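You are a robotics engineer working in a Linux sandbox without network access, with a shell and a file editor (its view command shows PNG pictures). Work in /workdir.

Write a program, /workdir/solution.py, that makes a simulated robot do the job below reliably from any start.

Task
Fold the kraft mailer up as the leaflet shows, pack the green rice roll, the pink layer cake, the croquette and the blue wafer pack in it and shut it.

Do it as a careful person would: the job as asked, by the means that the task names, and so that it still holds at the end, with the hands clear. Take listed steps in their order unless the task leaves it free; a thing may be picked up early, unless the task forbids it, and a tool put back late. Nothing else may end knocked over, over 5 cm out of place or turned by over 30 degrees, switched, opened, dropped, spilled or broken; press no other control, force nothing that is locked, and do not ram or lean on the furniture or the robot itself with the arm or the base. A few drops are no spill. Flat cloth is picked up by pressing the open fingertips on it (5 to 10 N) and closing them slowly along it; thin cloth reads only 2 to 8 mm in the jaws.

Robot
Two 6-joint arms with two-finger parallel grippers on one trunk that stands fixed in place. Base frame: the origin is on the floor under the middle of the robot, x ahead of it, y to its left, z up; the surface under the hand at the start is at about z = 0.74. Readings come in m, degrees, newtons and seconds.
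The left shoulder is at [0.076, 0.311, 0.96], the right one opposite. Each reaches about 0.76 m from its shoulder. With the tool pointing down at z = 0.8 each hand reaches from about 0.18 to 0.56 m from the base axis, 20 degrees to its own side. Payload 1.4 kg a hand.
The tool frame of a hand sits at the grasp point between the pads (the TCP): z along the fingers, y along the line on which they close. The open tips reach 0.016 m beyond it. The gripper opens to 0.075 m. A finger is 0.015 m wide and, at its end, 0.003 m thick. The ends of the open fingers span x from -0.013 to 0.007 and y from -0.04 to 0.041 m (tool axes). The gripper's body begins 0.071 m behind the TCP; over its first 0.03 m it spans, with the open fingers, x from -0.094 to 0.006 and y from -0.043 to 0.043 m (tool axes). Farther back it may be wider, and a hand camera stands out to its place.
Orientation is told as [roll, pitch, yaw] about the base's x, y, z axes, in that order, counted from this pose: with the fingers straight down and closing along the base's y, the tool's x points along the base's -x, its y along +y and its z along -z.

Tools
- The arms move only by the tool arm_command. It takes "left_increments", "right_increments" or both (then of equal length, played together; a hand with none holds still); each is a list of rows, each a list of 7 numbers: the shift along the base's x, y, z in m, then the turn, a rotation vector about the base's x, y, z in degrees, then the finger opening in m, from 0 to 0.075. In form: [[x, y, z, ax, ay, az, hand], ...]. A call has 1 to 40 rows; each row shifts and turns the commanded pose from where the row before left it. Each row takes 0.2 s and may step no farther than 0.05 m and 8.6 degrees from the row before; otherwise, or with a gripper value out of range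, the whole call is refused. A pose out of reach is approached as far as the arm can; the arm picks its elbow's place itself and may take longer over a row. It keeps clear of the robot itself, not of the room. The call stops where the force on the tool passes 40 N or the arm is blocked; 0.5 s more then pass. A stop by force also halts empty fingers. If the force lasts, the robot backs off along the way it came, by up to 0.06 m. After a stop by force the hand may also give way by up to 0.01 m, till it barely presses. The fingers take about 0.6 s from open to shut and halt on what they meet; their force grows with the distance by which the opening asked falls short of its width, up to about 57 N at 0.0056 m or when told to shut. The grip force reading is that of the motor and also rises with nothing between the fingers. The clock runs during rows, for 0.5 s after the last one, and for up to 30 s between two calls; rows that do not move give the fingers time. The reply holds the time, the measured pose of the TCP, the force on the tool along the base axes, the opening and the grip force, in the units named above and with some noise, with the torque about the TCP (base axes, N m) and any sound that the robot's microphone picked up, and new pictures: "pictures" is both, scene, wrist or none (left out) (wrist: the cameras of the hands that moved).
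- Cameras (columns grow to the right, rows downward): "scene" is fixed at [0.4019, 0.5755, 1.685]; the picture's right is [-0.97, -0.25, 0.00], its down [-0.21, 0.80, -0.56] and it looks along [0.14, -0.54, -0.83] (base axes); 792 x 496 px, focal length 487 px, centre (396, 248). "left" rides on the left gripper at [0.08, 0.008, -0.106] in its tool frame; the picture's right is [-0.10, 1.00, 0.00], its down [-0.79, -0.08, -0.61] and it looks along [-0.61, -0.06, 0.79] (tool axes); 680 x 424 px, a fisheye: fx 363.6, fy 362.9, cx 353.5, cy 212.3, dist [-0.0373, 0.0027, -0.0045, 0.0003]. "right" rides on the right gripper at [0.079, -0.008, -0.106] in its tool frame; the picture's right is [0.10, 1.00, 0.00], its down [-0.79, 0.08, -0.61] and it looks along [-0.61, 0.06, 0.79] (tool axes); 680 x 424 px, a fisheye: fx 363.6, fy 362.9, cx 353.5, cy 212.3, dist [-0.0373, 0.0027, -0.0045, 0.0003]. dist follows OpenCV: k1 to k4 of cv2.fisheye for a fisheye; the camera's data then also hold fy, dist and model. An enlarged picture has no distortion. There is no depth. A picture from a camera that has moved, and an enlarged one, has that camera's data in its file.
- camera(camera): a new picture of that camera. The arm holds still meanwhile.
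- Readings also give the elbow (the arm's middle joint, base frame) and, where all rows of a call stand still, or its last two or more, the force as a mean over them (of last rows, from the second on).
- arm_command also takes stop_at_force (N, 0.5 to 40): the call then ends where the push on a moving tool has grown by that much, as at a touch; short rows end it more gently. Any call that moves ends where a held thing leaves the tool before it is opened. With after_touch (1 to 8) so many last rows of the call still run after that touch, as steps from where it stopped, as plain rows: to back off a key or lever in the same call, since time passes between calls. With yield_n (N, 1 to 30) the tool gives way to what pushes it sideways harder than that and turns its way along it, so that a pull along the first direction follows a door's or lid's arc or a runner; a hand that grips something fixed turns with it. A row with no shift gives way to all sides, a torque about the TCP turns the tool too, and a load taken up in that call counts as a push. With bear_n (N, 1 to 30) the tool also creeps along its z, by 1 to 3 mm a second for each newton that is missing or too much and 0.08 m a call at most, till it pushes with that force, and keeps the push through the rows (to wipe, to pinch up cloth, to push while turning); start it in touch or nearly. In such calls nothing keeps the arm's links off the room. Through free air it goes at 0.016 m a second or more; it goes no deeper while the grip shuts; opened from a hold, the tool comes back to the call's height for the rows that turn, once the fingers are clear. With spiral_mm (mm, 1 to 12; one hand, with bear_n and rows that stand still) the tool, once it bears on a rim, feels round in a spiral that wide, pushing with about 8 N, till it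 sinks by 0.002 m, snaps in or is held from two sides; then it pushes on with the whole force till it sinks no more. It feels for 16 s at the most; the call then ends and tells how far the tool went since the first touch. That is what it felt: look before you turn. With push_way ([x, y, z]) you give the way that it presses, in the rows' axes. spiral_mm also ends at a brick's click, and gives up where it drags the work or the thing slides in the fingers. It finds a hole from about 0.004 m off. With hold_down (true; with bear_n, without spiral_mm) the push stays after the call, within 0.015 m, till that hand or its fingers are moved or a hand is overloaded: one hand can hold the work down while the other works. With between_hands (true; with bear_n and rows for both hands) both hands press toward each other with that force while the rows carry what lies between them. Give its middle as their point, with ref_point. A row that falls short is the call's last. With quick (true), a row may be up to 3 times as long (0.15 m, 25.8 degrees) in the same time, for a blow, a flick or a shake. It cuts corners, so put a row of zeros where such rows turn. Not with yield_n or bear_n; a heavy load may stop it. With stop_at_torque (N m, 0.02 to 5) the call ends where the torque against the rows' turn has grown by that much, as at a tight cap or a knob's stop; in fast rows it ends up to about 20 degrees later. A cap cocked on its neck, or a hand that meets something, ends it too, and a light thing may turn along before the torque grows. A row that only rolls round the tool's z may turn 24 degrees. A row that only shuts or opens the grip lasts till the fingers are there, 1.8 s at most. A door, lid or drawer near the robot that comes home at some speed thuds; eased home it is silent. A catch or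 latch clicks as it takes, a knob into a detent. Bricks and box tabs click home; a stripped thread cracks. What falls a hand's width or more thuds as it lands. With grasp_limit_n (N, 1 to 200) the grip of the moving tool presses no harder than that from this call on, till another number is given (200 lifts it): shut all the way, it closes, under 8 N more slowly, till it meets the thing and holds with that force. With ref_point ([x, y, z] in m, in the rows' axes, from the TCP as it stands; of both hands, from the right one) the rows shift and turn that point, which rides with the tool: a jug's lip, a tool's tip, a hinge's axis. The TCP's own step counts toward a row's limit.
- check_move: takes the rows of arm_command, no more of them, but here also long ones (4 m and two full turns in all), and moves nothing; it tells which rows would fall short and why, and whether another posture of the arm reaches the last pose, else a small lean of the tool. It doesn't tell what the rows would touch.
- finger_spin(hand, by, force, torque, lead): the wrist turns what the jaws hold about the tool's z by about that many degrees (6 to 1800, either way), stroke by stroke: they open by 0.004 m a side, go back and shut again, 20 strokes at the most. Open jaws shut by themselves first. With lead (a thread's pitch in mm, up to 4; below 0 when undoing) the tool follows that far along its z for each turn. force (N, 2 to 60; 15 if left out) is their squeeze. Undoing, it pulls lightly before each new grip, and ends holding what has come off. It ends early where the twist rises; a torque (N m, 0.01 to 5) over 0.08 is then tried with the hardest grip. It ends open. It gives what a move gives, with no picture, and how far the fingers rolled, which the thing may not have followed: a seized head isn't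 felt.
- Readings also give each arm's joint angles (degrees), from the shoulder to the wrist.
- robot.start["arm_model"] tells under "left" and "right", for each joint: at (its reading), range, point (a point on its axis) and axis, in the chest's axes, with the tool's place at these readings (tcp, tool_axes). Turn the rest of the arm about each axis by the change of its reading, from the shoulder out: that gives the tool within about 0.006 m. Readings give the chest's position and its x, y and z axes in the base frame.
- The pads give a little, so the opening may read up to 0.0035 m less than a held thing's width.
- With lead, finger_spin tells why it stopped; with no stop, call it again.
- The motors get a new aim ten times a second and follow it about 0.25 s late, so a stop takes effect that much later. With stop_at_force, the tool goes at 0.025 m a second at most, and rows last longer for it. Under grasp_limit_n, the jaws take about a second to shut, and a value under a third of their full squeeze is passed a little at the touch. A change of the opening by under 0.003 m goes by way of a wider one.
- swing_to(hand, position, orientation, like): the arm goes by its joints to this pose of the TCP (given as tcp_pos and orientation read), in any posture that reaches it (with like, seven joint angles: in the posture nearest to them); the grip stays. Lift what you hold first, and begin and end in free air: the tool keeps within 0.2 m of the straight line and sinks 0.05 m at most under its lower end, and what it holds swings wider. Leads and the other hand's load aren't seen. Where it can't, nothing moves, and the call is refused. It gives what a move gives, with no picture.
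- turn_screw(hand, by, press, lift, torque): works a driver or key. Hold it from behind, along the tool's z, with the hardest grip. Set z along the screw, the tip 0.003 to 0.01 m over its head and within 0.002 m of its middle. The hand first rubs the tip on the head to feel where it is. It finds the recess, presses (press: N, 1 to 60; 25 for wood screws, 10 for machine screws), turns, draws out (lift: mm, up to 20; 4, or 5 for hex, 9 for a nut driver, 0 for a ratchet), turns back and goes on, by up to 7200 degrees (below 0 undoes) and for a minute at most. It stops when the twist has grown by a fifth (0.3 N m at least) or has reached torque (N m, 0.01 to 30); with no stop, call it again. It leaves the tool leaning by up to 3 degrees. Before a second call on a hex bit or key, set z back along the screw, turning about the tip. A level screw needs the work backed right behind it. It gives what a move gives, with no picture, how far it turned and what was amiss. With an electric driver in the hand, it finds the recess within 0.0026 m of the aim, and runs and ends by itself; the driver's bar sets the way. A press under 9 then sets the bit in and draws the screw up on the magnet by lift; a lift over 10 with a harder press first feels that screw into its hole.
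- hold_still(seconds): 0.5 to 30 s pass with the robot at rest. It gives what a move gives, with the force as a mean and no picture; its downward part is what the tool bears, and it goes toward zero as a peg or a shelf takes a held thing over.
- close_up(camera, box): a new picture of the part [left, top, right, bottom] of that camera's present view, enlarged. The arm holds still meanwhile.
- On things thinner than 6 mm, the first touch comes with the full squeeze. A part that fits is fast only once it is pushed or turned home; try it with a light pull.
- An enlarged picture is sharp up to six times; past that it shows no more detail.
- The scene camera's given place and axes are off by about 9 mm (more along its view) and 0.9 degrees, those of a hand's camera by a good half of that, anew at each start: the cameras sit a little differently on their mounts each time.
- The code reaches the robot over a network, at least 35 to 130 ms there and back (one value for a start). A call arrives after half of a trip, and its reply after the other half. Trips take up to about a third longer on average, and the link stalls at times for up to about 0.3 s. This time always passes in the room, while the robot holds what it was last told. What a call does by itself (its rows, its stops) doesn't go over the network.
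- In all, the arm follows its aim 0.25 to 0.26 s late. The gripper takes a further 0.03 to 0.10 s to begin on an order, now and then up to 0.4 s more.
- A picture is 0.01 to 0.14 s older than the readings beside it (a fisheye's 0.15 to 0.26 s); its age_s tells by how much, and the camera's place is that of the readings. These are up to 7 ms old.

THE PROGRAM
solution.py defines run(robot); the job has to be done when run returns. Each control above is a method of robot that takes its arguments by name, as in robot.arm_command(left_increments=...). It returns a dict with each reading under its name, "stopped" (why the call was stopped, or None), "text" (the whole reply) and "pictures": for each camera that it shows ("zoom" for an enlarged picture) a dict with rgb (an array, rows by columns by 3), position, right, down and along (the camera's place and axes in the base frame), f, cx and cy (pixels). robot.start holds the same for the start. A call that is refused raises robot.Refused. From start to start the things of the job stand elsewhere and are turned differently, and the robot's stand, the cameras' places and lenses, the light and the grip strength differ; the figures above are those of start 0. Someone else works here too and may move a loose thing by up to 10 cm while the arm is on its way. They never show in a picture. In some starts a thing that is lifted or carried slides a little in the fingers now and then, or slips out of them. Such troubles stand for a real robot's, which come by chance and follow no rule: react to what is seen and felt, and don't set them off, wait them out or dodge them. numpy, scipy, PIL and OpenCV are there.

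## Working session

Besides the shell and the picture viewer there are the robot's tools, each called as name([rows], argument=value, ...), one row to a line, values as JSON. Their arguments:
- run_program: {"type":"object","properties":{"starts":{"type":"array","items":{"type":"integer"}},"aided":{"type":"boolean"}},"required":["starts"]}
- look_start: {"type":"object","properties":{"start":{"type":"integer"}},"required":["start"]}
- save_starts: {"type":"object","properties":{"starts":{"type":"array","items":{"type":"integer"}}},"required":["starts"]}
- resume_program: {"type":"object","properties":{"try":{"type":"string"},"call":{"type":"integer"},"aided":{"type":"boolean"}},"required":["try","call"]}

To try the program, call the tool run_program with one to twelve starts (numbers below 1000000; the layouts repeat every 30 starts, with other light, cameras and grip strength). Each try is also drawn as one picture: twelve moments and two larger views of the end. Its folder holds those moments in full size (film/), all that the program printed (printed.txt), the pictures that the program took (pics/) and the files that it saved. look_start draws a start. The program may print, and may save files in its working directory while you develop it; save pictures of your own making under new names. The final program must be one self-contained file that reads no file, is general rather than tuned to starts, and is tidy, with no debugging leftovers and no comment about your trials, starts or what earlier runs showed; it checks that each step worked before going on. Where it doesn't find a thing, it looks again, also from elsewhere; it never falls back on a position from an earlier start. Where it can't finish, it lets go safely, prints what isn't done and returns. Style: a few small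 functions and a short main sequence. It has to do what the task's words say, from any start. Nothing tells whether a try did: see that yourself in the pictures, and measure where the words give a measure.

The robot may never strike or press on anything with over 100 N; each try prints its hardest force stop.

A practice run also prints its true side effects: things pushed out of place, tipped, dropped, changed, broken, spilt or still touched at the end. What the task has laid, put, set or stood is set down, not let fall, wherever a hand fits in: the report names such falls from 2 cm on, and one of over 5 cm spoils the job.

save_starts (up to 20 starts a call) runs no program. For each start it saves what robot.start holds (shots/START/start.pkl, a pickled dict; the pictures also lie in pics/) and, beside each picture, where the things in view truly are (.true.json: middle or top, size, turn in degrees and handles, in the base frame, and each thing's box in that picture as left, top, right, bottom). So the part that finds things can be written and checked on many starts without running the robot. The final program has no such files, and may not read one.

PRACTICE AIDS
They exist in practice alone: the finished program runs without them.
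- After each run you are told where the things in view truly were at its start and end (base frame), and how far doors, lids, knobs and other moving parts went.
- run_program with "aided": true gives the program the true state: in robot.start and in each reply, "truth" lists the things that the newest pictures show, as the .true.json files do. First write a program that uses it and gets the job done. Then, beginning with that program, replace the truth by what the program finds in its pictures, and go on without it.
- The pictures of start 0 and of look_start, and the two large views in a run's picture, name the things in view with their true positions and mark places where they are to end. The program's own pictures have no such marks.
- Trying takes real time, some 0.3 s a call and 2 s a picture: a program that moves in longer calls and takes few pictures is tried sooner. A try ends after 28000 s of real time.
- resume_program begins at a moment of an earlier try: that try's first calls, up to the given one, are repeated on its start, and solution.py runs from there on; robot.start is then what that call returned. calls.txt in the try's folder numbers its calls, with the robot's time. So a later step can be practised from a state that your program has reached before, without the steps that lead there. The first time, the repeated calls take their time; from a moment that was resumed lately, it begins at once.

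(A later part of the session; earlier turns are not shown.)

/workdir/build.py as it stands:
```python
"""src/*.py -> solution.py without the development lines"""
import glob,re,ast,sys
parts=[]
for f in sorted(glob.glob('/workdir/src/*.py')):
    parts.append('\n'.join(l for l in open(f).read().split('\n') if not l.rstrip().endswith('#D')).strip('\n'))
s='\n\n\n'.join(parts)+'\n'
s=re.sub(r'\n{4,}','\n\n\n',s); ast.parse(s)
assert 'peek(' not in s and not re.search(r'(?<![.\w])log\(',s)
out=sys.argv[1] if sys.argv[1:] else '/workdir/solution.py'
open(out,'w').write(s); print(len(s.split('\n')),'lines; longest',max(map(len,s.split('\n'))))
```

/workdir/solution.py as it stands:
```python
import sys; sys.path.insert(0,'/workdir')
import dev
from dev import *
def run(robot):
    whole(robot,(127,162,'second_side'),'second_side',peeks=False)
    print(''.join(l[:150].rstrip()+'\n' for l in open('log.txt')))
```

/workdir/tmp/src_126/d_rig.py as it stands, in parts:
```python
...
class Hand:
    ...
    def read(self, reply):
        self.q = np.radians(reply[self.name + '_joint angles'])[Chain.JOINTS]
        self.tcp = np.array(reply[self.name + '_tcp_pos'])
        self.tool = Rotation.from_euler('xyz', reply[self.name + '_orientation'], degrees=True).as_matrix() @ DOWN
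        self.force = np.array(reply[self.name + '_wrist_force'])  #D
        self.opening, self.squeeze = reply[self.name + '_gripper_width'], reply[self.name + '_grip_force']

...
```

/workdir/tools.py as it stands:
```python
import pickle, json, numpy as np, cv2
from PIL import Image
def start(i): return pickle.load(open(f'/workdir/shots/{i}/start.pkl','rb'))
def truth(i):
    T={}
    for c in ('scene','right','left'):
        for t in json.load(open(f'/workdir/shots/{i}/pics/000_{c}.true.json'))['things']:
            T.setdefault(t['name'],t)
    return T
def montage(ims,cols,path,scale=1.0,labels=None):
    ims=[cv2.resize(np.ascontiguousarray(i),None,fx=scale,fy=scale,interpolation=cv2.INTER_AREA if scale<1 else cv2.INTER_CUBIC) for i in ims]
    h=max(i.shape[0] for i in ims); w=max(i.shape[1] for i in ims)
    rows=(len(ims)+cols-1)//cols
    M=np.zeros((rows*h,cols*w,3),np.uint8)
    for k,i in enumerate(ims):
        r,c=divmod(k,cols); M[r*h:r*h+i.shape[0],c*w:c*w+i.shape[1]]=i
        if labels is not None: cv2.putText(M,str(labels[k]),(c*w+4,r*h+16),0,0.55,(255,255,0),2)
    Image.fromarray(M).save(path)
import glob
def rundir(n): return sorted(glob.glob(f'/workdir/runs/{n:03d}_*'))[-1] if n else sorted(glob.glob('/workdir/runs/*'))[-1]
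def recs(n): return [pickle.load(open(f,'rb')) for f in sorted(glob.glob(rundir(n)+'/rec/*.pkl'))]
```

```bash
cd /workdir; cp -r src tmp/src_132; python build.py; wc -l solution.py; python -m pyflakes solution.py 2>&1 | head; grep -n "#" solution.py | grep -v "# -----" | cut -c1-170; awk 'length>130' solution.py | wc -l; python - <<'E'
import ast,re
s=open('/workdir/solution.py').read(); t=ast.parse(s)
names=[n.name for n in ast.walk(t) if isinstance(n,(ast.FunctionDef,ast.ClassDef))]+[x.id for n in t.body if isinstance(n,ast.Assign) for y in n.targets for x in ast.walk(y) if isinstance(x,ast.Name)]
print('unused',[n for n in names if len(re.findall(r'\b'+n+r'\b',s))<2])
E
```

```text
1949 lines; longest 128
1948 solution.py
python3.13: No module named pyflakes
1147:    # The lid's crease gives way first if the fingers hurry or rub in along the card, so they go in clear of it.
1208:BACK_STOP = 91.5  # the angle at which the back wall's folded ears meet the base
1209:SPRUNG = (48, 45, 55)  # the angles to which the creases of a side wall go back if its tabs do not hold
1352:        rig.belief.expect('back', 66, 3)  # the ear slips back a little in the light grip
0
unused ['run']
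```

run_program(starts=[304,306,313,314,315,318,319,320,325,326])

```text
start 304: the program ran to its end; ended at 873 s after 597 calls; force stops 0; side effects: none; picture: runs/133_start304/film.png
truly, at the start (base frame, m): kraft mailer middle [0.509, -0.027, 0.741], turned 101.0 degrees; green rice roll middle [0.351, 0.265, 0.754], turned -37.0 degrees; kraft mailer inside top [0.505, -0.028, 0.742], turned 101.0 degrees; pink layer cake middle [0.403, 0.326, 0.754], turned -46.0 degrees; croquette middle [0.375, -0.527, 0.754], turned -72.0 degrees; blue wafer pack middle [0.45, -0.499, 0.753], turned -63.0 degrees; kraft mailer left lid wing middle [0.355, -0.166, 0.741], turned to 0.0 degrees (shut 90.0, open 0.0); kraft mailer left back ear middle [0.446, -0.157, 0.741], turned to 0.0 degrees (shut 90.0, open 0.0); kraft mailer lid middle [0.336, -0.061, 0.741], turned to 0.0 degrees (shut 90.0, open 0.0); snack tray middle [0.377, 0.296, 0.745], turned -41.0 degrees; kraft mailer tuck flap middle [0.253, -0.078, 0.741], turned to -0.0 degrees (shut 90.0, open 0.0); kraft mailer back wall middle [0.422, -0.044, 0.741], turned to -0.0 degrees (shut 90.0, open 0.0); guava juice bottle middle [0.4, 0.74, 0.794], turned -115.0 degrees; kraft mailer left wall top middle [0.54, -0.18, 0.741], turned to 0.0 degrees (shut 90.0, open 0.0); kraft mailer left outer wall middle [0.533, -0.148, 0.741], turned to -0.0 degrees (shut 90.0, open 0.0); kraft mailer left inner wall middle [0.546, -0.212, 0.741], turned to 0.0 degrees (shut 90.0, open 0.0)
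truly, at the end (base frame, m): kraft mailer right wall top middle [0.422, -0.076, 0.803], turned to 88.7 degrees (shut 90.0, open 0.0); snack tray middle [0.377, 0.295, 0.745], turned -41.0 degrees; kraft mailer left wall top middle [0.429, 0.103, 0.803], turned to 86.6 degrees (shut 90.0, open 0.0); kraft mailer right outer wall middle [0.422, -0.078, 0.772], turned to 89.6 degrees (shut 90.0, open 0.0); kraft mailer left front ear middle [0.394, 0.105, 0.773], turned to 89.5 degrees (shut 90.0, open 0.0); kraft mailer left outer wall middle [0.429, 0.106, 0.772], turned to 89.6 degrees (shut 90.0, open 0.0); kraft mailer right inner wall middle [0.422, -0.073, 0.773], turned to 90.7 degrees (shut 90.0, open 0.0); kraft mailer right lid wing middle [0.422, -0.065, 0.778], turned to 102.7 degrees (shut 90.0, open 0.0); kraft mailer left inner wall middle [0.429, 0.1, 0.773], turned to 92.7 degrees (shut 90.0, open 0.0); kraft mailer lid middle [0.425, 0.014, 0.801], turned to 90.9 degrees (shut 90.0, open 0.0); kraft mailer front wall middle [0.364, 0.016, 0.771], turned to 84.2 degrees (shut 90.0, open 0.0); snack tray middle [0.412, -0.513, 0.745], turned -69.0 degrees; leaflet middle [0.768, -0.078, 0.873], turned -92.0 degrees
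truly, parts that move: kraft mailer left lid wing turns from 90 (shut) to 0 (open) degrees: 0 at the start, 0 to 108.8 on the way, 89.1 at the end; kraft mailer left back ear turns from 90 (shut) to 0 (open) degrees: 0 at the start, -10.9 to 172 on the way, 89.5 at the end; kraft mailer lid turns from 90 (shut) to 0 (open) degrees: 0 at the start, -6.8 to 91 on the way, 90.9 at the end; kraft mailer tuck flap turns from 90 (shut) to 0 (open) degrees: -0 at the start, -1.3 to 119.2 on the way, 88.6 at the end; kraft mailer back wall turns from 90 (shut) to 0 (open) degrees: -0 at the start, -0.9 to 143.4 on the way, 91.1 at the end; kraft mailer left wall top turns from 90 (shut) to 0 (open) degrees: 0 at the start, 0 to 88.3 on the way, 86.6 at the end; kraft mailer left outer wall turns from 90 (shut) to 0 (open) degrees: -0 at the start, -0 to 90.5 on the way, 89.6 at the end; kraft mailer left inner wall turns from 90 (shut) to 0 (open) degrees: 0 at the start, 0 to 108.2 on the way, 92.7 at the end
The mailer is folded, packed and shut.

start 306: the program ran to its end; ended at 750 s after 494 calls; force stops 0; side effects: none; picture: runs/133_start306/film.png
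truly, at the start (base frame, m): kraft mailer middle [0.43, 0.037, 0.741], turned -122.0 degrees; green rice roll middle [0.466, 0.374, 0.754], turned -94.0 degrees; kraft mailer inside top [0.433, 0.035, 0.742], turned -122.0 degrees; pink layer cake middle [0.545, 0.362, 0.754], turned -103.0 degrees; croquette middle [0.362, -0.321, 0.754], turned -151.0 degrees; blue wafer pack middle [0.405, -0.388, 0.753], turned -142.0 degrees; kraft mailer right inner wall middle [0.331, -0.125, 0.741], turned to 0.0 degrees (shut 90.0, open 0.0); kraft mailer right wall top middle [0.348, -0.097, 0.741], turned to 0.0 degrees (shut 90.0, open 0.0); kraft mailer right outer wall middle [0.365, -0.068, 0.741], turned to -0.0 degrees (shut 90.0, open 0.0); kraft mailer right front ear middle [0.295, -0.016, 0.741], turned to -0.0 degrees (shut 90.0, open 0.0); kraft mailer right back ear middle [0.444, -0.107, 0.741], turned to 0.0 degrees (shut 90.0, open 0.0); kraft mailer front wall middle [0.354, 0.083, 0.741], turned to 0.0 degrees (shut 90.0, open 0.0); kraft mailer left front ear middle [0.415, 0.18, 0.741], turned to -0.0 degrees (shut 90.0, open 0.0); kraft mailer right lid wing middle [0.526, -0.148, 0.741], turned to 0.0 degrees (shut 90.0, open 0.0); kraft mailer back wall middle [0.506, -0.01, 0.741], turned to -0.0 degrees (shut 90.0, open 0.0); kraft mailer left outer wall middle [0.494, 0.141, 0.741], turned to -0.0 degrees (shut 90.0, open 0.0)
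truly, at the end (base frame, m): kraft mailer right wall top middle [0.441, -0.089, 0.803], turned to 92.3 degrees (shut 90.0, open 0.0); kraft mailer left wall top middle [0.46, 0.09, 0.803], turned to 87.7 degrees (shut 90.0, open 0.0); snack tray middle [0.383, -0.354, 0.745], turned -148.0 degrees; kraft mailer right outer wall middle [0.441, -0.091, 0.772], turned to 89.6 degrees (shut 90.0, open 0.0); kraft mailer left outer wall middle [0.46, 0.092, 0.772], turned to 89.6 degrees (shut 90.0, open 0.0); kraft mailer left lid wing middle [0.459, 0.084, 0.778], turned to 89.1 degrees (shut 90.0, open 0.0); kraft mailer right inner wall middle [0.442, -0.086, 0.772], turned to 87.3 degrees (shut 90.0, open 0.0); kraft mailer right lid wing middle [0.442, -0.077, 0.778], turned to 103.2 degrees (shut 90.0, open 0.0); snack tray middle [0.505, 0.368, 0.745], turned -98.0 degrees; kraft mailer lid middle [0.451, 0.0, 0.801], turned to 91.2 degrees (shut 90.0, open 0.0); kraft mailer front wall middle [0.39, 0.007, 0.772], turned to 84.9 degrees (shut 90.0, open 0.0)
truly, parts that move: kraft mailer right inner wall turns from 90 (shut) to 0 (open) degrees: 0 at the start, -0.1 to 107.1 on the way, 87.3 at the end; kraft mailer right wall top turns from 90 (shut) to 0 (open) degrees: 0 at the start, -0.2 to 101.5 on the way, 92.3 at the end; kraft mailer right outer wall turns from 90 (shut) to 0 (open) degrees: -0 at the start, -0 to 90.4 on the way, 89.6 at the end; kraft mailer right front ear turns from 90 (shut) to 0 (open) degrees: -0 at the start, -79.3 to 168.5 on the way, 89.5 at the end; kraft mailer right back ear turns from 90 (shut) to 0 (open) degrees: 0 at the start, -9.9 to 172 on the way, 89.6 at the end; kraft mailer front wall turns from 90 (shut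) to 0 (open) degrees: 0 at the start, 0 to 164 on the way, 84.9 at the end; kraft mailer left front ear turns from 90 (shut) to 0 (open) degrees: -0 at the start, -79.3 to 170.1 on the way, 89.6 at the end; kraft mailer right lid wing turns from 90 (shut) to 0 (open) degrees: 0 at the start, -1.5 to 172.1 on the way, 103.2 at the end
The mailer is folded, packed and shut.

start 313: the program ran to its end; ended at 711 s after 476 calls; force stops 0; side effects: none; picture: runs/133_start313/film.png
truly, at the start (base frame, m): kraft mailer middle [0.347, -0.047, 0.741], turned -139.0 degrees; green rice roll middle [0.446, 0.334, 0.754], turned -113.0 degrees; kraft mailer inside top [0.35, -0.05, 0.742], turned -139.0 degrees; pink layer cake middle [0.518, 0.298, 0.754], turned -122.0 degrees; croquette middle [0.399, -0.447, 0.754], turned -110.0 degrees; blue wafer pack middle [0.475, -0.471, 0.753], turned -101.0 degrees; kraft mailer left front ear middle [0.375, 0.095, 0.741], turned to -0.0 degrees (shut 90.0, open 0.0); kraft mailer front wall middle [0.288, 0.02, 0.741], turned to 0.0 degrees (shut 90.0, open 0.0); kraft mailer left outer wall middle [0.439, 0.035, 0.741], turned to -0.0 degrees (shut 90.0, open 0.0); kraft mailer right back ear middle [0.319, -0.188, 0.741], turned to 0.0 degrees (shut 90.0, open 0.0); kraft mailer right outer wall middle [0.255, -0.128, 0.741], turned to -0.0 degrees (shut 90.0, open 0.0); kraft mailer left wall top middle [0.464, 0.057, 0.741], turned to 0.0 degrees (shut 90.0, open 0.0); kraft mailer right wall top middle [0.23, -0.15, 0.741], turned to -0.0 degrees (shut 90.0, open 0.0); kraft mailer right inner wall middle [0.205, -0.172, 0.741], turned to -0.0 degrees (shut 90.0, open 0.0); kraft mailer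 left inner wall middle [0.489, 0.079, 0.741], turned to 0.0 degrees (shut 90.0, open 0.0); kraft mailer back wall middle [0.406, -0.113, 0.741], turned to -0.0 degrees (shut 90.0, open 0.0)
truly, at the end (base frame, m): kraft mailer right wall top middle [0.436, -0.088, 0.803], turned to 88.9 degrees (shut 90.0, open 0.0); kraft mailer left wall top middle [0.438, 0.091, 0.803], turned to 89.6 degrees (shut 90.0, open 0.0); snack tray middle [0.483, 0.314, 0.745], turned -116.0 degrees; kraft mailer right outer wall middle [0.436, -0.09, 0.772], turned to 89.6 degrees (shut 90.0, open 0.0); kraft mailer right inner wall middle [0.436, -0.085, 0.773], turned to 90.4 degrees (shut 90.0, open 0.0); kraft mailer left outer wall middle [0.438, 0.094, 0.772], turned to 89.6 degrees (shut 90.0, open 0.0); kraft mailer right lid wing middle [0.435, -0.077, 0.778], turned to 103.2 degrees (shut 90.0, open 0.0); kraft mailer left lid wing middle [0.437, 0.086, 0.778], turned to 89.0 degrees (shut 90.0, open 0.0); kraft mailer left inner wall middle [0.438, 0.089, 0.773], turned to 89.8 degrees (shut 90.0, open 0.0); kraft mailer lid middle [0.437, 0.002, 0.801], turned to 91.1 degrees (shut 90.0, open 0.0); snack tray middle [0.437, -0.459, 0.745], turned -107.0 degrees; kraft mailer front wall middle [0.376, 0.002, 0.771], turned to 84.3 degrees (shut 90.0, open 0.0)
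truly, parts that move: kraft mailer left front ear turns from 90 (shut) to 0 (open) degrees: -0 at the start, -79.7 to 169 on the way, 89.5 at the end; kraft mailer front wall turns from 90 (shut) to 0 (open) degrees: 0 at the start, 0 to 164.2 on the way, 84.3 at the end; kraft mailer left outer wall turns from 90 (shut) to 0 (open) degrees: -0 at the start, -0 to 90.5 on the way, 89.6 at the end; kraft mailer right back ear turns from 90 (shut) to 0 (open) degrees: 0 at the start, -6.6 to 172 on the way, 89.5 at the end; kraft mailer right outer wall turns from 90 (shut) to 0 (open) degrees: -0 at the start, -0 to 90.4 on the way, 89.6 at the end; kraft mailer left wall top turns from 90 (shut) to 0 (open) degrees: 0 at the start, 0 to 101.8 on the way, 89.6 at the end; kraft mailer right wall top turns from 90 (shut) to 0 (open) degrees: -0 at the start, -0.1 to 89.5 on the way, 88.9 at the end; kraft mailer right inner wall turns from 90 (shut) to 0 (open) degrees: -0 at the start, -0.1 to 105.2 on the way, 90.4 at the end
The mailer is folded, packed and shut.

start 314: the program ran to its end; ended at 796 s after 498 calls; force stops 0; side effects: none; picture: runs/133_start314/film.png
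truly, at the start (base frame, m): kraft mailer middle [0.347, 0.019, 0.741], turned 47.0 degrees; green rice roll middle [0.268, 0.458, 0.754], turned -104.0 degrees; kraft mailer inside top [0.344, 0.022, 0.742], turned 47.0 degrees; pink layer cake middle [0.344, 0.434, 0.754], turned -113.0 degrees; croquette middle [0.411, -0.361, 0.754], turned -83.0 degrees; blue wafer pack middle [0.49, -0.347, 0.753], turned -74.0 degrees; snack tray middle [0.306, 0.446, 0.745], turned -108.0 degrees; snack tray middle [0.451, -0.354, 0.745], turned -80.0 degrees; guava juice bottle middle [0.35, 0.89, 0.794], turned -115.0 degrees; kraft mailer right lid wing middle [0.289, 0.219, 0.741], turned to 0.0 degrees (shut 90.0, open 0.0); kraft mailer left front ear middle [0.333, -0.124, 0.741], turned to -0.0 degrees (shut 90.0, open 0.0); kraft mailer tuck flap middle [0.156, 0.198, 0.741], turned to -0.0 degrees (shut 90.0, open 0.0); kraft mailer right back ear middle [0.362, 0.163, 0.741], turned to 0.0 degrees (shut 90.0, open 0.0); guava juice bottle middle [0.26, 0.97, 0.794], turned -65.0 degrees
truly, at the end (base frame, m): kraft mailer right wall top middle [0.425, -0.08, 0.803], turned to 87.1 degrees (shut 90.0, open 0.0); kraft mailer left wall top middle [0.429, 0.099, 0.803], turned to 89.5 degrees (shut 90.0, open 0.0); kraft mailer right outer wall middle [0.425, -0.082, 0.772], turned to 89.6 degrees (shut 90.0, open 0.0); kraft mailer right inner wall middle [0.425, -0.077, 0.773], turned to 92.2 degrees (shut 90.0, open 0.0); kraft mailer left outer wall middle [0.429, 0.102, 0.772], turned to 89.6 degrees (shut 90.0, open 0.0); kraft mailer right lid wing middle [0.425, -0.069, 0.778], turned to 103.2 degrees (shut 90.0, open 0.0); kraft mailer left lid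 wing middle [0.428, 0.093, 0.778], turned to 89.1 degrees (shut 90.0, open 0.0); snack tray middle [0.45, -0.354, 0.745], turned -80.0 degrees; kraft mailer left inner wall middle [0.429, 0.096, 0.773], turned to 89.8 degrees (shut 90.0, open 0.0); kraft mailer lid middle [0.427, 0.01, 0.801], turned to 90.9 degrees (shut 90.0, open 0.0); snack tray middle [0.306, 0.446, 0.745], turned -108.0 degrees; kraft mailer tuck flap middle [0.37, 0.011, 0.771], turned to 88.6 degrees (shut 90.0, open 0.0); kraft mailer front wall middle [0.366, 0.011, 0.772], turned to 84.8 degrees (shut 90.0, open 0.0); leaflet middle [0.762, 0.053, 0.873], turned -86.0 degrees
truly, parts that move: kraft mailer right lid wing turns from 90 (shut) to 0 (open) degrees: 0 at the start, -1.7 to 172.1 on the way, 103.2 at the end; kraft mailer left front ear turns from 90 (shut) to 0 (open) degrees: -0 at the start, -79.4 to 168.6 on the way, 89.5 at the end; kraft mailer tuck flap turns from 90 (shut) to 0 (open) degrees: -0 at the start, -0 to 117.9 on the way, 88.6 at the end; kraft mailer right back ear turns from 90 (shut) to 0 (open) degrees: 0 at the start, -8.5 to 172 on the way, 89.8 at the end; kraft mailer right inner wall turns from 90 (shut) to 0 (open) degrees: 0 at the start, 0 to 108.3 on the way, 92.2 at the end; kraft mailer right wall top turns from 90 (shut) to 0 (open) degrees: -0 at the start, -0.1 to 93.1 on the way, 87.1 at the end; kraft mailer right outer wall turns from 90 (shut) to 0 (open) degrees: -0 at the start, -0.1 to 90.5 on the way, 89.6 at the end; kraft mailer lid turns from 90 (shut) to 0 (open) degrees: -0 at the start, -3.3 to 90.9 on the way, 90.9 at the end
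The mailer is folded, packed and shut.

start 315: the program ran to its end; ended at 817 s after 528 calls; force stops 1, the hardest at 40 N; side effects: none; picture: runs/133_start315/film.png
truly, at the start (base frame, m): kraft mailer middle [0.432, 0.083, 0.741], turned -72.0 degrees; green rice roll middle [0.443, 0.393, 0.754], turned -84.0 degrees; kraft mailer inside top [0.436, 0.085, 0.742], turned -72.0 degrees; pink layer cake middle [0.523, 0.396, 0.754], turned -93.0 degrees; croquette middle [0.41, -0.343, 0.754], turned 159.0 degrees; blue wafer pack middle [0.385, -0.419, 0.753], turned 168.0 degrees; kraft mailer left outer wall middle [0.394, 0.2, 0.741], turned to -0.0 degrees (shut 90.0, open 0.0); kraft mailer left front ear middle [0.313, 0.166, 0.741], turned to -0.0 degrees (shut 90.0, open 0.0); kraft mailer left wall top middle [0.384, 0.232, 0.741], turned to 0.0 degrees (shut 90.0, open 0.0); kraft mailer right front ear middle [0.384, -0.053, 0.741], turned to -0.0 degrees (shut 90.0, open 0.0); kraft mailer left inner wall middle [0.374, 0.263, 0.741], turned to 0.0 degrees (shut 90.0, open 0.0); kraft mailer front wall middle [0.348, 0.056, 0.741], turned to 0.0 degrees (shut 90.0, open 0.0); kraft mailer left back ear middle [0.48, 0.22, 0.741], turned to 0.0 degrees (shut 90.0, open 0.0); kraft mailer right outer wall middle [0.47, -0.033, 0.741], turned to -0.0 degrees (shut 90.0, open 0.0); kraft mailer right wall top middle [0.48, -0.065, 0.741], turned to 0.0 degrees (shut 90.0, open 0.0); kraft mailer back wall middle [0.517, 0.111, 0.741], turned to -0.0 degrees (shut 90.0, open 0.0)
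truly, at the end (base frame, m): kraft mailer right wall top middle [0.426, -0.079, 0.803], turned to 87.9 degrees (shut 90.0, open 0.0); kraft mailer left wall top middle [0.437, 0.1, 0.803], turned to 88.1 degrees (shut 90.0, open 0.0); kraft mailer right outer wall middle [0.426, -0.081, 0.772], turned to 89.6 degrees (shut 90.0, open 0.0); kraft mailer right inner wall middle [0.426, -0.076, 0.773], turned to 91.4 degrees (shut 90.0, open 0.0); kraft mailer left outer wall middle [0.437, 0.102, 0.772], turned to 89.6 degrees (shut 90.0, open 0.0); kraft mailer left lid wing middle [0.438, 0.094, 0.778], turned to 89.1 degrees (shut 90.0, open 0.0); kraft mailer left inner wall middle [0.436, 0.097, 0.773], turned to 91.3 degrees (shut 90.0, open 0.0); snack tray middle [0.4, -0.374, 0.745], turned 162.0 degrees; snack tray middle [0.484, 0.394, 0.745], turned -88.0 degrees; kraft mailer lid middle [0.434, 0.01, 0.801], turned to 93.2 degrees (shut 90.0, open 0.0); kraft mailer front wall middle [0.373, 0.014, 0.772], turned to 89.8 degrees (shut 90.0, open 0.0)
truly, parts that move: kraft mailer left outer wall turns from 90 (shut) to 0 (open) degrees: -0 at the start, -0 to 90.4 on the way, 89.6 at the end; kraft mailer left front ear turns from 90 (shut) to 0 (open) degrees: -0 at the start, -75.7 to 168 on the way, 89.5 at the end; kraft mailer left wall top turns from 90 (shut) to 0 (open) degrees: 0 at the start, -0.2 to 100.3 on the way, 88.1 at the end; kraft mailer right front ear turns from 90 (shut) to 0 (open) degrees: -0 at the start, -80.5 to 169.5 on the way, 89.5 at the end; kraft mailer left inner wall turns from 90 (shut) to 0 (open) degrees: 0 at the start, -0.2 to 105.1 on the way, 91.3 at the end; kraft mailer front wall turns from 90 (shut) to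 0 (open) degrees: 0 at the start, 0 to 164.4 on the way, 89.8 at the end; kraft mailer left back ear turns from 90 (shut) to 0 (open) degrees: 0 at the start, -12.6 to 170.4 on the way, 89.5 at the end; kraft mailer right outer wall turns from 90 (shut) to 0 (open) degrees: -0 at the start, -0 to 90.5 on the way, 89.6 at the end
The mailer is folded, packed and shut.

start 318: the program ran to its end; ended at 679 s after 451 calls; force stops 0; side effects: none; picture: runs/133_start318/film.png
truly, at the start (base frame, m): kraft mailer middle [0.355, 0.057, 0.741], turned -51.0 degrees; green rice roll middle [0.422, 0.463, 0.754], turned -168.0 degrees; kraft mailer inside top [0.359, 0.059, 0.742], turned -51.0 degrees; pink layer cake middle [0.433, 0.384, 0.754], turned -177.0 degrees; croquette middle [0.289, -0.334, 0.754], turned -71.0 degrees; blue wafer pack middle [0.364, -0.304, 0.753], turned -62.0 degrees; kraft mailer right front ear middle [0.361, -0.088, 0.741], turned to -0.0 degrees (shut 90.0, open 0.0); kraft mailer front wall middle [0.287, 0.001, 0.741], turned to 0.0 degrees (shut 90.0, open 0.0); kraft mailer right outer wall middle [0.433, -0.038, 0.741], turned to -0.0 degrees (shut 90.0, open 0.0); kraft mailer right wall top middle [0.454, -0.064, 0.741], turned to 0.0 degrees (shut 90.0, open 0.0); kraft mailer right inner wall middle [0.475, -0.09, 0.741], turned to 0.0 degrees (shut 90.0, open 0.0); kraft mailer left back ear middle [0.35, 0.201, 0.741], turned to 0.0 degrees (shut 90.0, open 0.0); kraft mailer left wall top middle [0.257, 0.178, 0.741], turned to 0.0 degrees (shut 90.0, open 0.0); kraft mailer left inner wall middle [0.236, 0.203, 0.741], turned to 0.0 degrees (shut 90.0, open 0.0); kraft mailer left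 outer wall middle [0.278, 0.152, 0.741], turned to -0.0 degrees (shut 90.0, open 0.0); kraft mailer left lid wing middle [0.426, 0.252, 0.741], turned to 0.0 degrees (shut 90.0, open 0.0)
truly, at the end (base frame, m): kraft mailer left wall top middle [0.43, 0.107, 0.803], turned to 88.1 degrees (shut 90.0, open 0.0); kraft mailer right wall top middle [0.43, -0.072, 0.803], turned to 88.7 degrees (shut 90.0, open 0.0); kraft mailer left outer wall middle [0.43, 0.11, 0.772], turned to 89.6 degrees (shut 90.0, open 0.0); kraft mailer left lid wing middle [0.43, 0.102, 0.778], turned to 89.1 degrees (shut 90.0, open 0.0); kraft mailer left inner wall middle [0.43, 0.105, 0.773], turned to 91.2 degrees (shut 90.0, open 0.0); kraft mailer right outer wall middle [0.43, -0.074, 0.772], turned to 89.6 degrees (shut 90.0, open 0.0); kraft mailer right inner wall middle [0.43, -0.069, 0.773], turned to 90.8 degrees (shut 90.0, open 0.0); snack tray middle [0.328, -0.318, 0.745], turned -68.0 degrees; kraft mailer right lid wing middle [0.43, -0.06, 0.778], turned to 103.2 degrees (shut 90.0, open 0.0); snack tray middle [0.428, 0.423, 0.745], turned -172.0 degrees; kraft mailer lid middle [0.43, 0.018, 0.801], turned to 91.5 degrees (shut 90.0, open 0.0); kraft mailer tuck flap middle [0.374, 0.018, 0.771], turned to 87.9 degrees (shut 90.0, open 0.0); kraft mailer front wall middle [0.369, 0.018, 0.772], turned to 84.5 degrees (shut 90.0, open 0.0); leaflet middle [0.73, 0.0, 0.873], turned -102.0 degrees
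truly, parts that move: kraft mailer right front ear turns from 90 (shut) to 0 (open) degrees: -0 at the start, -81.1 to 169 on the way, 89.5 at the end; kraft mailer front wall turns from 90 (shut) to 0 (open) degrees: 0 at the start, 0 to 164.7 on the way, 84.5 at the end; kraft mailer right outer wall turns from 90 (shut) to 0 (open) degrees: -0 at the start, -0 to 90.5 on the way, 89.6 at the end; kraft mailer right wall top turns from 90 (shut) to 0 (open) degrees: 0 at the start, -1 to 99.9 on the way, 88.7 at the end; kraft mailer right inner wall turns from 90 (shut) to 0 (open) degrees: 0 at the start, -0.3 to 107.6 on the way, 90.8 at the end; kraft mailer left back ear turns from 90 (shut) to 0 (open) degrees: 0 at the start, -12.6 to 172 on the way, 89.7 at the end; kraft mailer left wall top turns from 90 (shut) to 0 (open) degrees: 0 at the start, -0.1 to 100.2 on the way, 88.1 at the end; kraft mailer left inner wall turns from 90 (shut) to 0 (open) degrees: 0 at the start, -0.1 to 106.3 on the way, 91.2 at the end
The mailer is folded, packed and shut.

start 319: the program ran to its end; ended at 771 s after 485 calls; force stops 0; side effects: none; picture: runs/133_start319/film.png
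truly, at the start (base frame, m): kraft mailer middle [0.396, -0.081, 0.741], turned -86.0 degrees; green rice roll middle [0.576, 0.345, 0.754], turned 115.0 degrees; kraft mailer inside top [0.4, -0.081, 0.742], turned -86.0 degrees; pink layer cake middle [0.502, 0.317, 0.754], turned 106.0 degrees; croquette middle [0.551, -0.355, 0.754], turned 136.0 degrees; blue wafer pack middle [0.498, -0.414, 0.753], turned 145.0 degrees; kraft mailer left inner wall middle [0.382, 0.107, 0.741], turned to 0.0 degrees (shut 90.0, open 0.0); kraft mailer left wall top middle [0.384, 0.075, 0.741], turned to 0.0 degrees (shut 90.0, open 0.0); kraft mailer left front ear middle [0.3, 0.027, 0.741], turned to -0.0 degrees (shut 90.0, open 0.0); kraft mailer left outer wall middle [0.387, 0.041, 0.741], turned to -0.0 degrees (shut 90.0, open 0.0); kraft mailer right front ear middle [0.318, -0.203, 0.741], turned to -0.0 degrees (shut 90.0, open 0.0); kraft mailer front wall middle [0.308, -0.088, 0.741], turned to 0.0 degrees (shut 90.0, open 0.0); kraft mailer left back ear middle [0.475, 0.04, 0.741], turned to 0.0 degrees (shut 90.0, open 0.0); kraft mailer right outer wall middle [0.406, -0.204, 0.741], turned to -0.0 degrees (shut 90.0, open 0.0); kraft mailer right wall top middle [0.408, -0.237, 0.741], turned to 0.0 degrees (shut 90.0, open 0.0); kraft mailer right inner wall middle [0.411, -0.27, 0.741], turned to 0.0 degrees (shut 90.0, open 0.0)
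truly, at the end (base frame, m): kraft mailer right wall top middle [0.411, -0.095, 0.803], turned to 90.8 degrees (shut 90.0, open 0.0); kraft mailer left wall top middle [0.439, 0.082, 0.803], turned to 86.8 degrees (shut 90.0, open 0.0); kraft mailer right outer wall middle [0.41, -0.097, 0.772], turned to 89.6 degrees (shut 90.0, open 0.0); kraft mailer left outer wall middle [0.439, 0.085, 0.772], turned to 89.6 degrees (shut 90.0, open 0.0); kraft mailer right inner wall middle [0.411, -0.092, 0.772], turned to 88.7 degrees (shut 90.0, open 0.0); kraft mailer right lid wing middle [0.412, -0.083, 0.778], turned to 103.2 degrees (shut 90.0, open 0.0); kraft mailer left inner wall middle [0.438, 0.079, 0.773], turned to 92.5 degrees (shut 90.0, open 0.0); snack tray middle [0.539, 0.331, 0.745], turned 111.0 degrees; snack tray middle [0.526, -0.383, 0.745], turned 138.0 degrees; kraft mailer lid middle [0.424, -0.006, 0.801], turned to 90.8 degrees (shut 90.0, open 0.0); kraft mailer front wall middle [0.367, 0.003, 0.772], turned to 88.6 degrees (shut 90.0, open 0.0)
truly, parts that move: kraft mailer left inner wall turns from 90 (shut) to 0 (open) degrees: 0 at the start, -0.1 to 108 on the way, 92.5 at the end; kraft mailer left wall top turns from 90 (shut) to 0 (open) degrees: 0 at the start, 0 to 93 on the way, 86.8 at the end; kraft mailer left front ear turns from 90 (shut) to 0 (open) degrees: -0 at the start, -81.2 to 170.1 on the way, 89.5 at the end; kraft mailer left outer wall turns from 90 (shut) to 0 (open) degrees: -0 at the start, -0 to 90.5 on the way, 89.6 at the end; kraft mailer right front ear turns from 90 (shut) to 0 (open) degrees: -0 at the start, -79.4 to 169 on the way, 89.5 at the end; kraft mailer front wall turns from 90 (shut) to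 0 (open) degrees: 0 at the start, 0 to 164.8 on the way, 88.6 at the end; kraft mailer left back ear turns from 90 (shut) to 0 (open) degrees: 0 at the start, -11.5 to 172 on the way, 89.5 at the end; kraft mailer right outer wall turns from 90 (shut) to 0 (open) degrees: -0 at the start, -0.3 to 90.4 on the way, 89.6 at the end
The mailer is folded, packed and shut.

start 320: the program ran to its end; ended at 743 s after 496 calls; force stops 0; side effects: none; picture: runs/133_start320/film.png
truly, at the start (base frame, m): kraft mailer middle [0.558, -0.081, 0.741], turned 134.0 degrees; green rice roll middle [0.528, 0.333, 0.754], turned 151.0 degrees; kraft mailer inside top [0.555, -0.084, 0.742], turned 134.0 degrees; pink layer cake middle [0.484, 0.266, 0.754], turned 142.0 degrees; croquette middle [0.556, -0.425, 0.754], turned 146.0 degrees; blue wafer pack middle [0.515, -0.494, 0.753], turned 155.0 degrees; kraft mailer tuck flap middle [0.369, -0.262, 0.741], turned to -0.0 degrees (shut 90.0, open 0.0); kraft mailer right lid wing middle [0.355, -0.127, 0.741], turned to 0.0 degrees (shut 90.0, open 0.0); kraft mailer lid middle [0.43, -0.204, 0.741], turned to 0.0 degrees (shut 90.0, open 0.0); kraft mailer right back ear middle [0.415, -0.059, 0.741], turned to 0.0 degrees (shut 90.0, open 0.0); kraft mailer back wall middle [0.493, -0.143, 0.741], turned to -0.0 degrees (shut 90.0, open 0.0); kraft mailer left lid wing middle [0.503, -0.282, 0.741], turned to 0.0 degrees (shut 90.0, open 0.0); snack tray middle [0.506, 0.3, 0.745], turned 147.0 degrees; kraft mailer left back ear middle [0.574, -0.225, 0.741], turned to 0.0 degrees (shut 90.0, open 0.0); kraft mailer right outer wall middle [0.473, 0.008, 0.741], turned to -0.0 degrees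 (shut 90.0, open 0.0); kraft mailer right wall top middle [0.45, 0.032, 0.741], turned to 0.0 degrees (shut 90.0, open 0.0)
truly, at the end (base frame, m): kraft mailer left wall top middle [0.45, 0.086, 0.803], turned to 87.9 degrees (shut 90.0, open 0.0); kraft mailer right wall top middle [0.426, -0.092, 0.803], turned to 89.5 degrees (shut 90.0, open 0.0); snack tray middle [0.506, 0.3, 0.745], turned 147.0 degrees; kraft mailer left outer wall middle [0.451, 0.088, 0.772], turned to 89.6 degrees (shut 90.0, open 0.0); kraft mailer left inner wall middle [0.45, 0.083, 0.773], turned to 91.4 degrees (shut 90.0, open 0.0); kraft mailer right outer wall middle [0.426, -0.095, 0.772], turned to 89.6 degrees (shut 90.0, open 0.0); kraft mailer right inner wall middle [0.426, -0.09, 0.773], turned to 89.9 degrees (shut 90.0, open 0.0); kraft mailer right lid wing middle [0.431, -0.081, 0.778], turned to 103.2 degrees (shut 90.0, open 0.0); kraft mailer lid middle [0.442, -0.004, 0.801], turned to 94.4 degrees (shut 90.0, open 0.0); kraft mailer front wall middle [0.38, 0.004, 0.772], turned to 89.0 degrees (shut 90.0, open 0.0); kraft mailer tuck flap middle [0.384, 0.004, 0.771], turned to 84.9 degrees (shut 90.0, open 0.0); snack tray middle [0.536, -0.459, 0.745], turned 149.0 degrees
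truly, parts that move: kraft mailer tuck flap turns from 90 (shut) to 0 (open) degrees: -0 at the start, -1.4 to 119 on the way, 84.9 at the end; kraft mailer right lid wing turns from 90 (shut) to 0 (open) degrees: 0 at the start, 0 to 172 on the way, 103.2 at the end; kraft mailer lid turns from 90 (shut) to 0 (open) degrees: 0 at the start, -6.1 to 94.4 on the way, 94.4 at the end; kraft mailer right back ear turns from 90 (shut) to 0 (open) degrees: 0 at the start, -11.8 to 172 on the way, 89.5 at the end; kraft mailer back wall turns from 90 (shut) to 0 (open) degrees: -0 at the start, -0.9 to 143.8 on the way, 87.7 at the end; kraft mailer left lid wing turns from 90 (shut) to 0 (open) degrees: 0 at the start, 0 to 120.2 on the way, 89.1 at the end; kraft mailer left back ear turns from 90 (shut) to 0 (open) degrees: 0 at the start, -11.8 to 172 on the way, 89.5 at the end; kraft mailer right outer wall turns from 90 (shut) to 0 (open) degrees: -0 at the start, -0 to 90.4 on the way, 89.6 at the end
The mailer is folded, packed and shut.

start 325: the program ran to its end; ended at 767 s after 477 calls; force stops 0; side effects: none; picture: runs/133_start325/film.png
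truly, at the start (base frame, m): kraft mailer middle [0.343, -0.188, 0.741], turned 104.0 degrees; green rice roll middle [0.517, 0.177, 0.754], turned 75.0 degrees; kraft mailer inside top [0.34, -0.189, 0.742], turned 104.0 degrees; pink layer cake middle [0.442, 0.203, 0.754], turned 66.0 degrees; croquette middle [0.345, -0.514, 0.754], turned -125.0 degrees; blue wafer pack middle [0.413, -0.557, 0.753], turned -116.0 degrees; kraft mailer left lid wing middle [0.196, -0.334, 0.741], turned to 0.0 degrees (shut 90.0, open 0.0); snack tray middle [0.379, -0.535, 0.745], turned -122.0 degrees; snack tray middle [0.48, 0.19, 0.745], turned 71.0 degrees; kraft mailer left back ear middle [0.286, -0.32, 0.741], turned to 0.0 degrees (shut 90.0, open 0.0); kraft mailer left inner wall middle [0.389, -0.371, 0.741], turned to 0.0 degrees (shut 90.0, open 0.0); kraft mailer left wall top middle [0.381, -0.339, 0.741], turned to -0.0 degrees (shut 90.0, open 0.0); kraft mailer left outer wall middle [0.373, -0.307, 0.741], turned to -0.0 degrees (shut 90.0, open 0.0); kraft mailer lid middle [0.172, -0.23, 0.741], turned to -0.0 degrees (shut 90.0, open 0.0); kraft mailer back wall middle [0.257, -0.209, 0.741], turned to -0.0 degrees (shut 90.0, open 0.0); guava juice bottle middle [0.35, 0.74, 0.794], turned -115.0 degrees
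truly, at the end (base frame, m): kraft mailer left wall top middle [0.441, 0.04, 0.803], turned to 88.2 degrees (shut 90.0, open 0.0); kraft mailer right wall top middle [0.43, -0.139, 0.803], turned to 89.0 degrees (shut 90.0, open 0.0); snack tray middle [0.48, 0.19, 0.745], turned 71.0 degrees; kraft mailer left outer wall middle [0.441, 0.042, 0.772], turned to 89.6 degrees (shut 90.0, open 0.0); kraft mailer left front ear middle [0.405, 0.042, 0.773], turned to 89.5 degrees (shut 90.0, open 0.0); kraft mailer left lid wing middle [0.44, 0.034, 0.778], turned to 89.0 degrees (shut 90.0, open 0.0); kraft mailer right outer wall middle [0.43, -0.142, 0.772], turned to 89.6 degrees (shut 90.0, open 0.0); kraft mailer left inner wall middle [0.44, 0.037, 0.773], turned to 91.1 degrees (shut 90.0, open 0.0); kraft mailer right inner wall middle [0.43, -0.136, 0.773], turned to 90.3 degrees (shut 90.0, open 0.0); kraft mailer right lid wing middle [0.43, -0.128, 0.778], turned to 103.2 degrees (shut 90.0, open 0.0); kraft mailer lid middle [0.436, -0.05, 0.801], turned to 91.4 degrees (shut 90.0, open 0.0); kraft mailer tuck flap middle [0.379, -0.046, 0.771], turned to 88.1 degrees (shut 90.0, open 0.0); kraft mailer front wall middle [0.374, -0.046, 0.771], turned to 84.2 degrees (shut 90.0, open 0.0); snack tray middle [0.38, -0.535, 0.745], turned -122.0 degrees; leaflet middle [0.767, -0.167, 0.873], turned -91.0 degrees
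truly, parts that move: kraft mailer left lid wing turns from 90 (shut) to 0 (open) degrees: 0 at the start, 0 to 113.3 on the way, 89 at the end; kraft mailer left back ear turns from 90 (shut) to 0 (open) degrees: 0 at the start, -5.6 to 171.9 on the way, 89.6 at the end; kraft mailer left inner wall turns from 90 (shut) to 0 (open) degrees: 0 at the start, 0 to 107.8 on the way, 91.1 at the end; kraft mailer left wall top turns from 90 (shut) to 0 (open) degrees: -0 at the start, -0 to 91.1 on the way, 88.2 at the end; kraft mailer left outer wall turns from 90 (shut) to 0 (open) degrees: -0 at the start, -0 to 90.5 on the way, 89.6 at the end; kraft mailer lid turns from 90 (shut) to 0 (open) degrees: -0 at the start, -3.7 to 91.4 on the way, 91.4 at the end; kraft mailer back wall turns from 90 (shut) to 0 (open) degrees: -0 at the start, -0 to 140.7 on the way, 90.7 at the end; kraft mailer left front ear turns from 90 (shut) to 0 (open) degrees: -0 at the start, -79.4 to 169.1 on the way, 89.5 at the end
The mailer is folded, packed and shut.

start 326: the program ran to its end; ended at 730 s after 476 calls; force stops 0; side effects: none; picture: runs/133_start326/film.png
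truly, at the start (base frame, m): kraft mailer middle [0.52, -0.1, 0.741], turned 28.0 degrees; green rice roll middle [0.566, 0.286, 0.754], turned -3.0 degrees; kraft mailer inside top [0.518, -0.096, 0.742], turned 28.0 degrees; pink layer cake middle [0.576, 0.366, 0.754], turned -11.0 degrees; croquette middle [0.629, -0.435, 0.754], turned 90.0 degrees; blue wafer pack middle [0.549, -0.439, 0.753], turned 99.0 degrees; snack tray middle [0.589, -0.437, 0.745], turned 93.0 degrees; snack tray middle [0.571, 0.326, 0.745], turned -7.0 degrees; kraft mailer tuck flap middle [0.397, 0.131, 0.741], turned to -0.0 degrees (shut 90.0, open 0.0); kraft mailer left front ear middle [0.459, -0.231, 0.741], turned to -0.0 degrees (shut 90.0, open 0.0); kraft mailer left inner wall middle [0.353, -0.189, 0.741], turned to 0.0 degrees (shut 90.0, open 0.0); guava juice bottle middle [0.45, 0.79, 0.794], turned -115.0 degrees; kraft mailer left wall top middle [0.382, -0.173, 0.741], turned to 0.0 degrees (shut 90.0, open 0.0)
truly, at the end (base frame, m): kraft mailer right wall top middle [0.429, -0.073, 0.803], turned to 88.2 degrees (shut 90.0, open 0.0); kraft mailer left wall top middle [0.441, 0.106, 0.803], turned to 90.0 degrees (shut 90.0, open 0.0); kraft mailer right outer wall middle [0.429, -0.075, 0.772], turned to 89.6 degrees (shut 90.0, open 0.0); kraft mailer right inner wall middle [0.429, -0.07, 0.773], turned to 91.1 degrees (shut 90.0, open 0.0); kraft mailer right lid wing middle [0.433, -0.061, 0.778], turned to 103.2 degrees (shut 90.0, open 0.0); kraft mailer left outer wall middle [0.441, 0.109, 0.772], turned to 89.6 degrees (shut 90.0, open 0.0); kraft mailer left inner wall middle [0.441, 0.103, 0.773], turned to 89.4 degrees (shut 90.0, open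 0.0); snack tray middle [0.571, 0.328, 0.745], turned -7.0 degrees; kraft mailer lid middle [0.438, 0.016, 0.801], turned to 94.0 degrees (shut 90.0, open 0.0); kraft mailer front wall middle [0.377, 0.021, 0.772], turned to 89.0 degrees (shut 90.0, open 0.0); kraft mailer tuck flap middle [0.381, 0.02, 0.771], turned to 85.3 degrees (shut 90.0, open 0.0); kraft mailer back wall middle [0.494, 0.013, 0.772], turned to 88.1 degrees (shut 90.0, open 0.0); snack tray middle [0.591, -0.438, 0.745], turned 93.0 degrees
truly, parts that move: kraft mailer tuck flap turns from 90 (shut) to 0 (open) degrees: -0 at the start, -0 to 117 on the way, 85.3 at the end; kraft mailer left front ear turns from 90 (shut) to 0 (open) degrees: -0 at the start, -80.1 to 168.5 on the way, 89.5 at the end; kraft mailer left inner wall turns from 90 (shut) to 0 (open) degrees: 0 at the start, -0.1 to 107.3 on the way, 89.4 at the end; kraft mailer left wall top turns from 90 (shut) to 0 (open) degrees: 0 at the start, -0.1 to 100.8 on the way, 90 at the end; kraft mailer left outer wall turns from 90 (shut) to 0 (open) degrees: -0 at the start, -0 to 90.4 on the way, 89.6 at the end; kraft mailer left back ear turns from 90 (shut) to 0 (open) degrees: 0 at the start, -10.7 to 172 on the way, 89.6 at the end; kraft mailer front wall turns from 90 (shut) to 0 (open) degrees: 0 at the start, 0 to 164.3 on the way, 89 at the end; kraft mailer lid turns from 90 (shut) to 0 (open) degrees: 0 at the start, -5.2 to 94 on the way, 94 at the end
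The mailer is folded, packed and shut.
```

```bash
cd /workdir; ls runs | grep '^133'; ls runs/133_start315 runs/133_start315/film; cat mont.py; md5sum solution.py; wc -l solution.py
```

```text
133_start304
133_start306
133_start313
133_start314
133_start315
133_start318
133_start319
133_start320
133_start325
133_start326
runs/133_start315:
calls.txt
film
film.png
pics
printed.txt
solution.py

runs/133_start315/film:
00_0s.png
01_35s.png
02_67s.png
03_105s.png
04_153s.png
05_225s.png
06_276s.png
07_395s.png
08_529s.png
09_652s.png
10_763s.png
11_817s.png
#!/usr/bin/env python3
import sys,glob,os
from tools import *
# usage: mont.py run(or 'last') pattern cols scale [from to]
run=sys.argv[1]
if run=='last': run=sorted(glob.glob('/workdir/runs/*'))[-1]
elif not os.path.isdir(run): run=sorted(glob.glob(f'/workdir/runs/{int(run):03d}_*'))[-1]
fs=sorted(sum([glob.glob(f'{run}/pics/*{p}*.png') if not p.startswith('@') else glob.glob(f'{run}/{p[1:]}*') for p in sys.argv[2].split(',')],[]))
if len(sys.argv)>5: fs=fs[int(sys.argv[5]):int(sys.argv[6])]
print(run,[os.path.basename(f)[:-4] for f in fs])
montage([np.array(Image.open(f).convert('RGB')) for f in fs],int(sys.argv[3]),'/workdir/tmp/v.png',float(sys.argv[4]),[os.path.basename(f)[:-4] for f in fs])
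f2237d3f38a25e7ab5a5ae009b123f65  solution.py
1948 solution.py
```

```bash
cd /workdir; cat runs/133_start315/printed.txt; grep -n -i -E "stop|force" runs/133_start315/calls.txt | head -40
```

```text
The mailer is folded, packed and shut.
```

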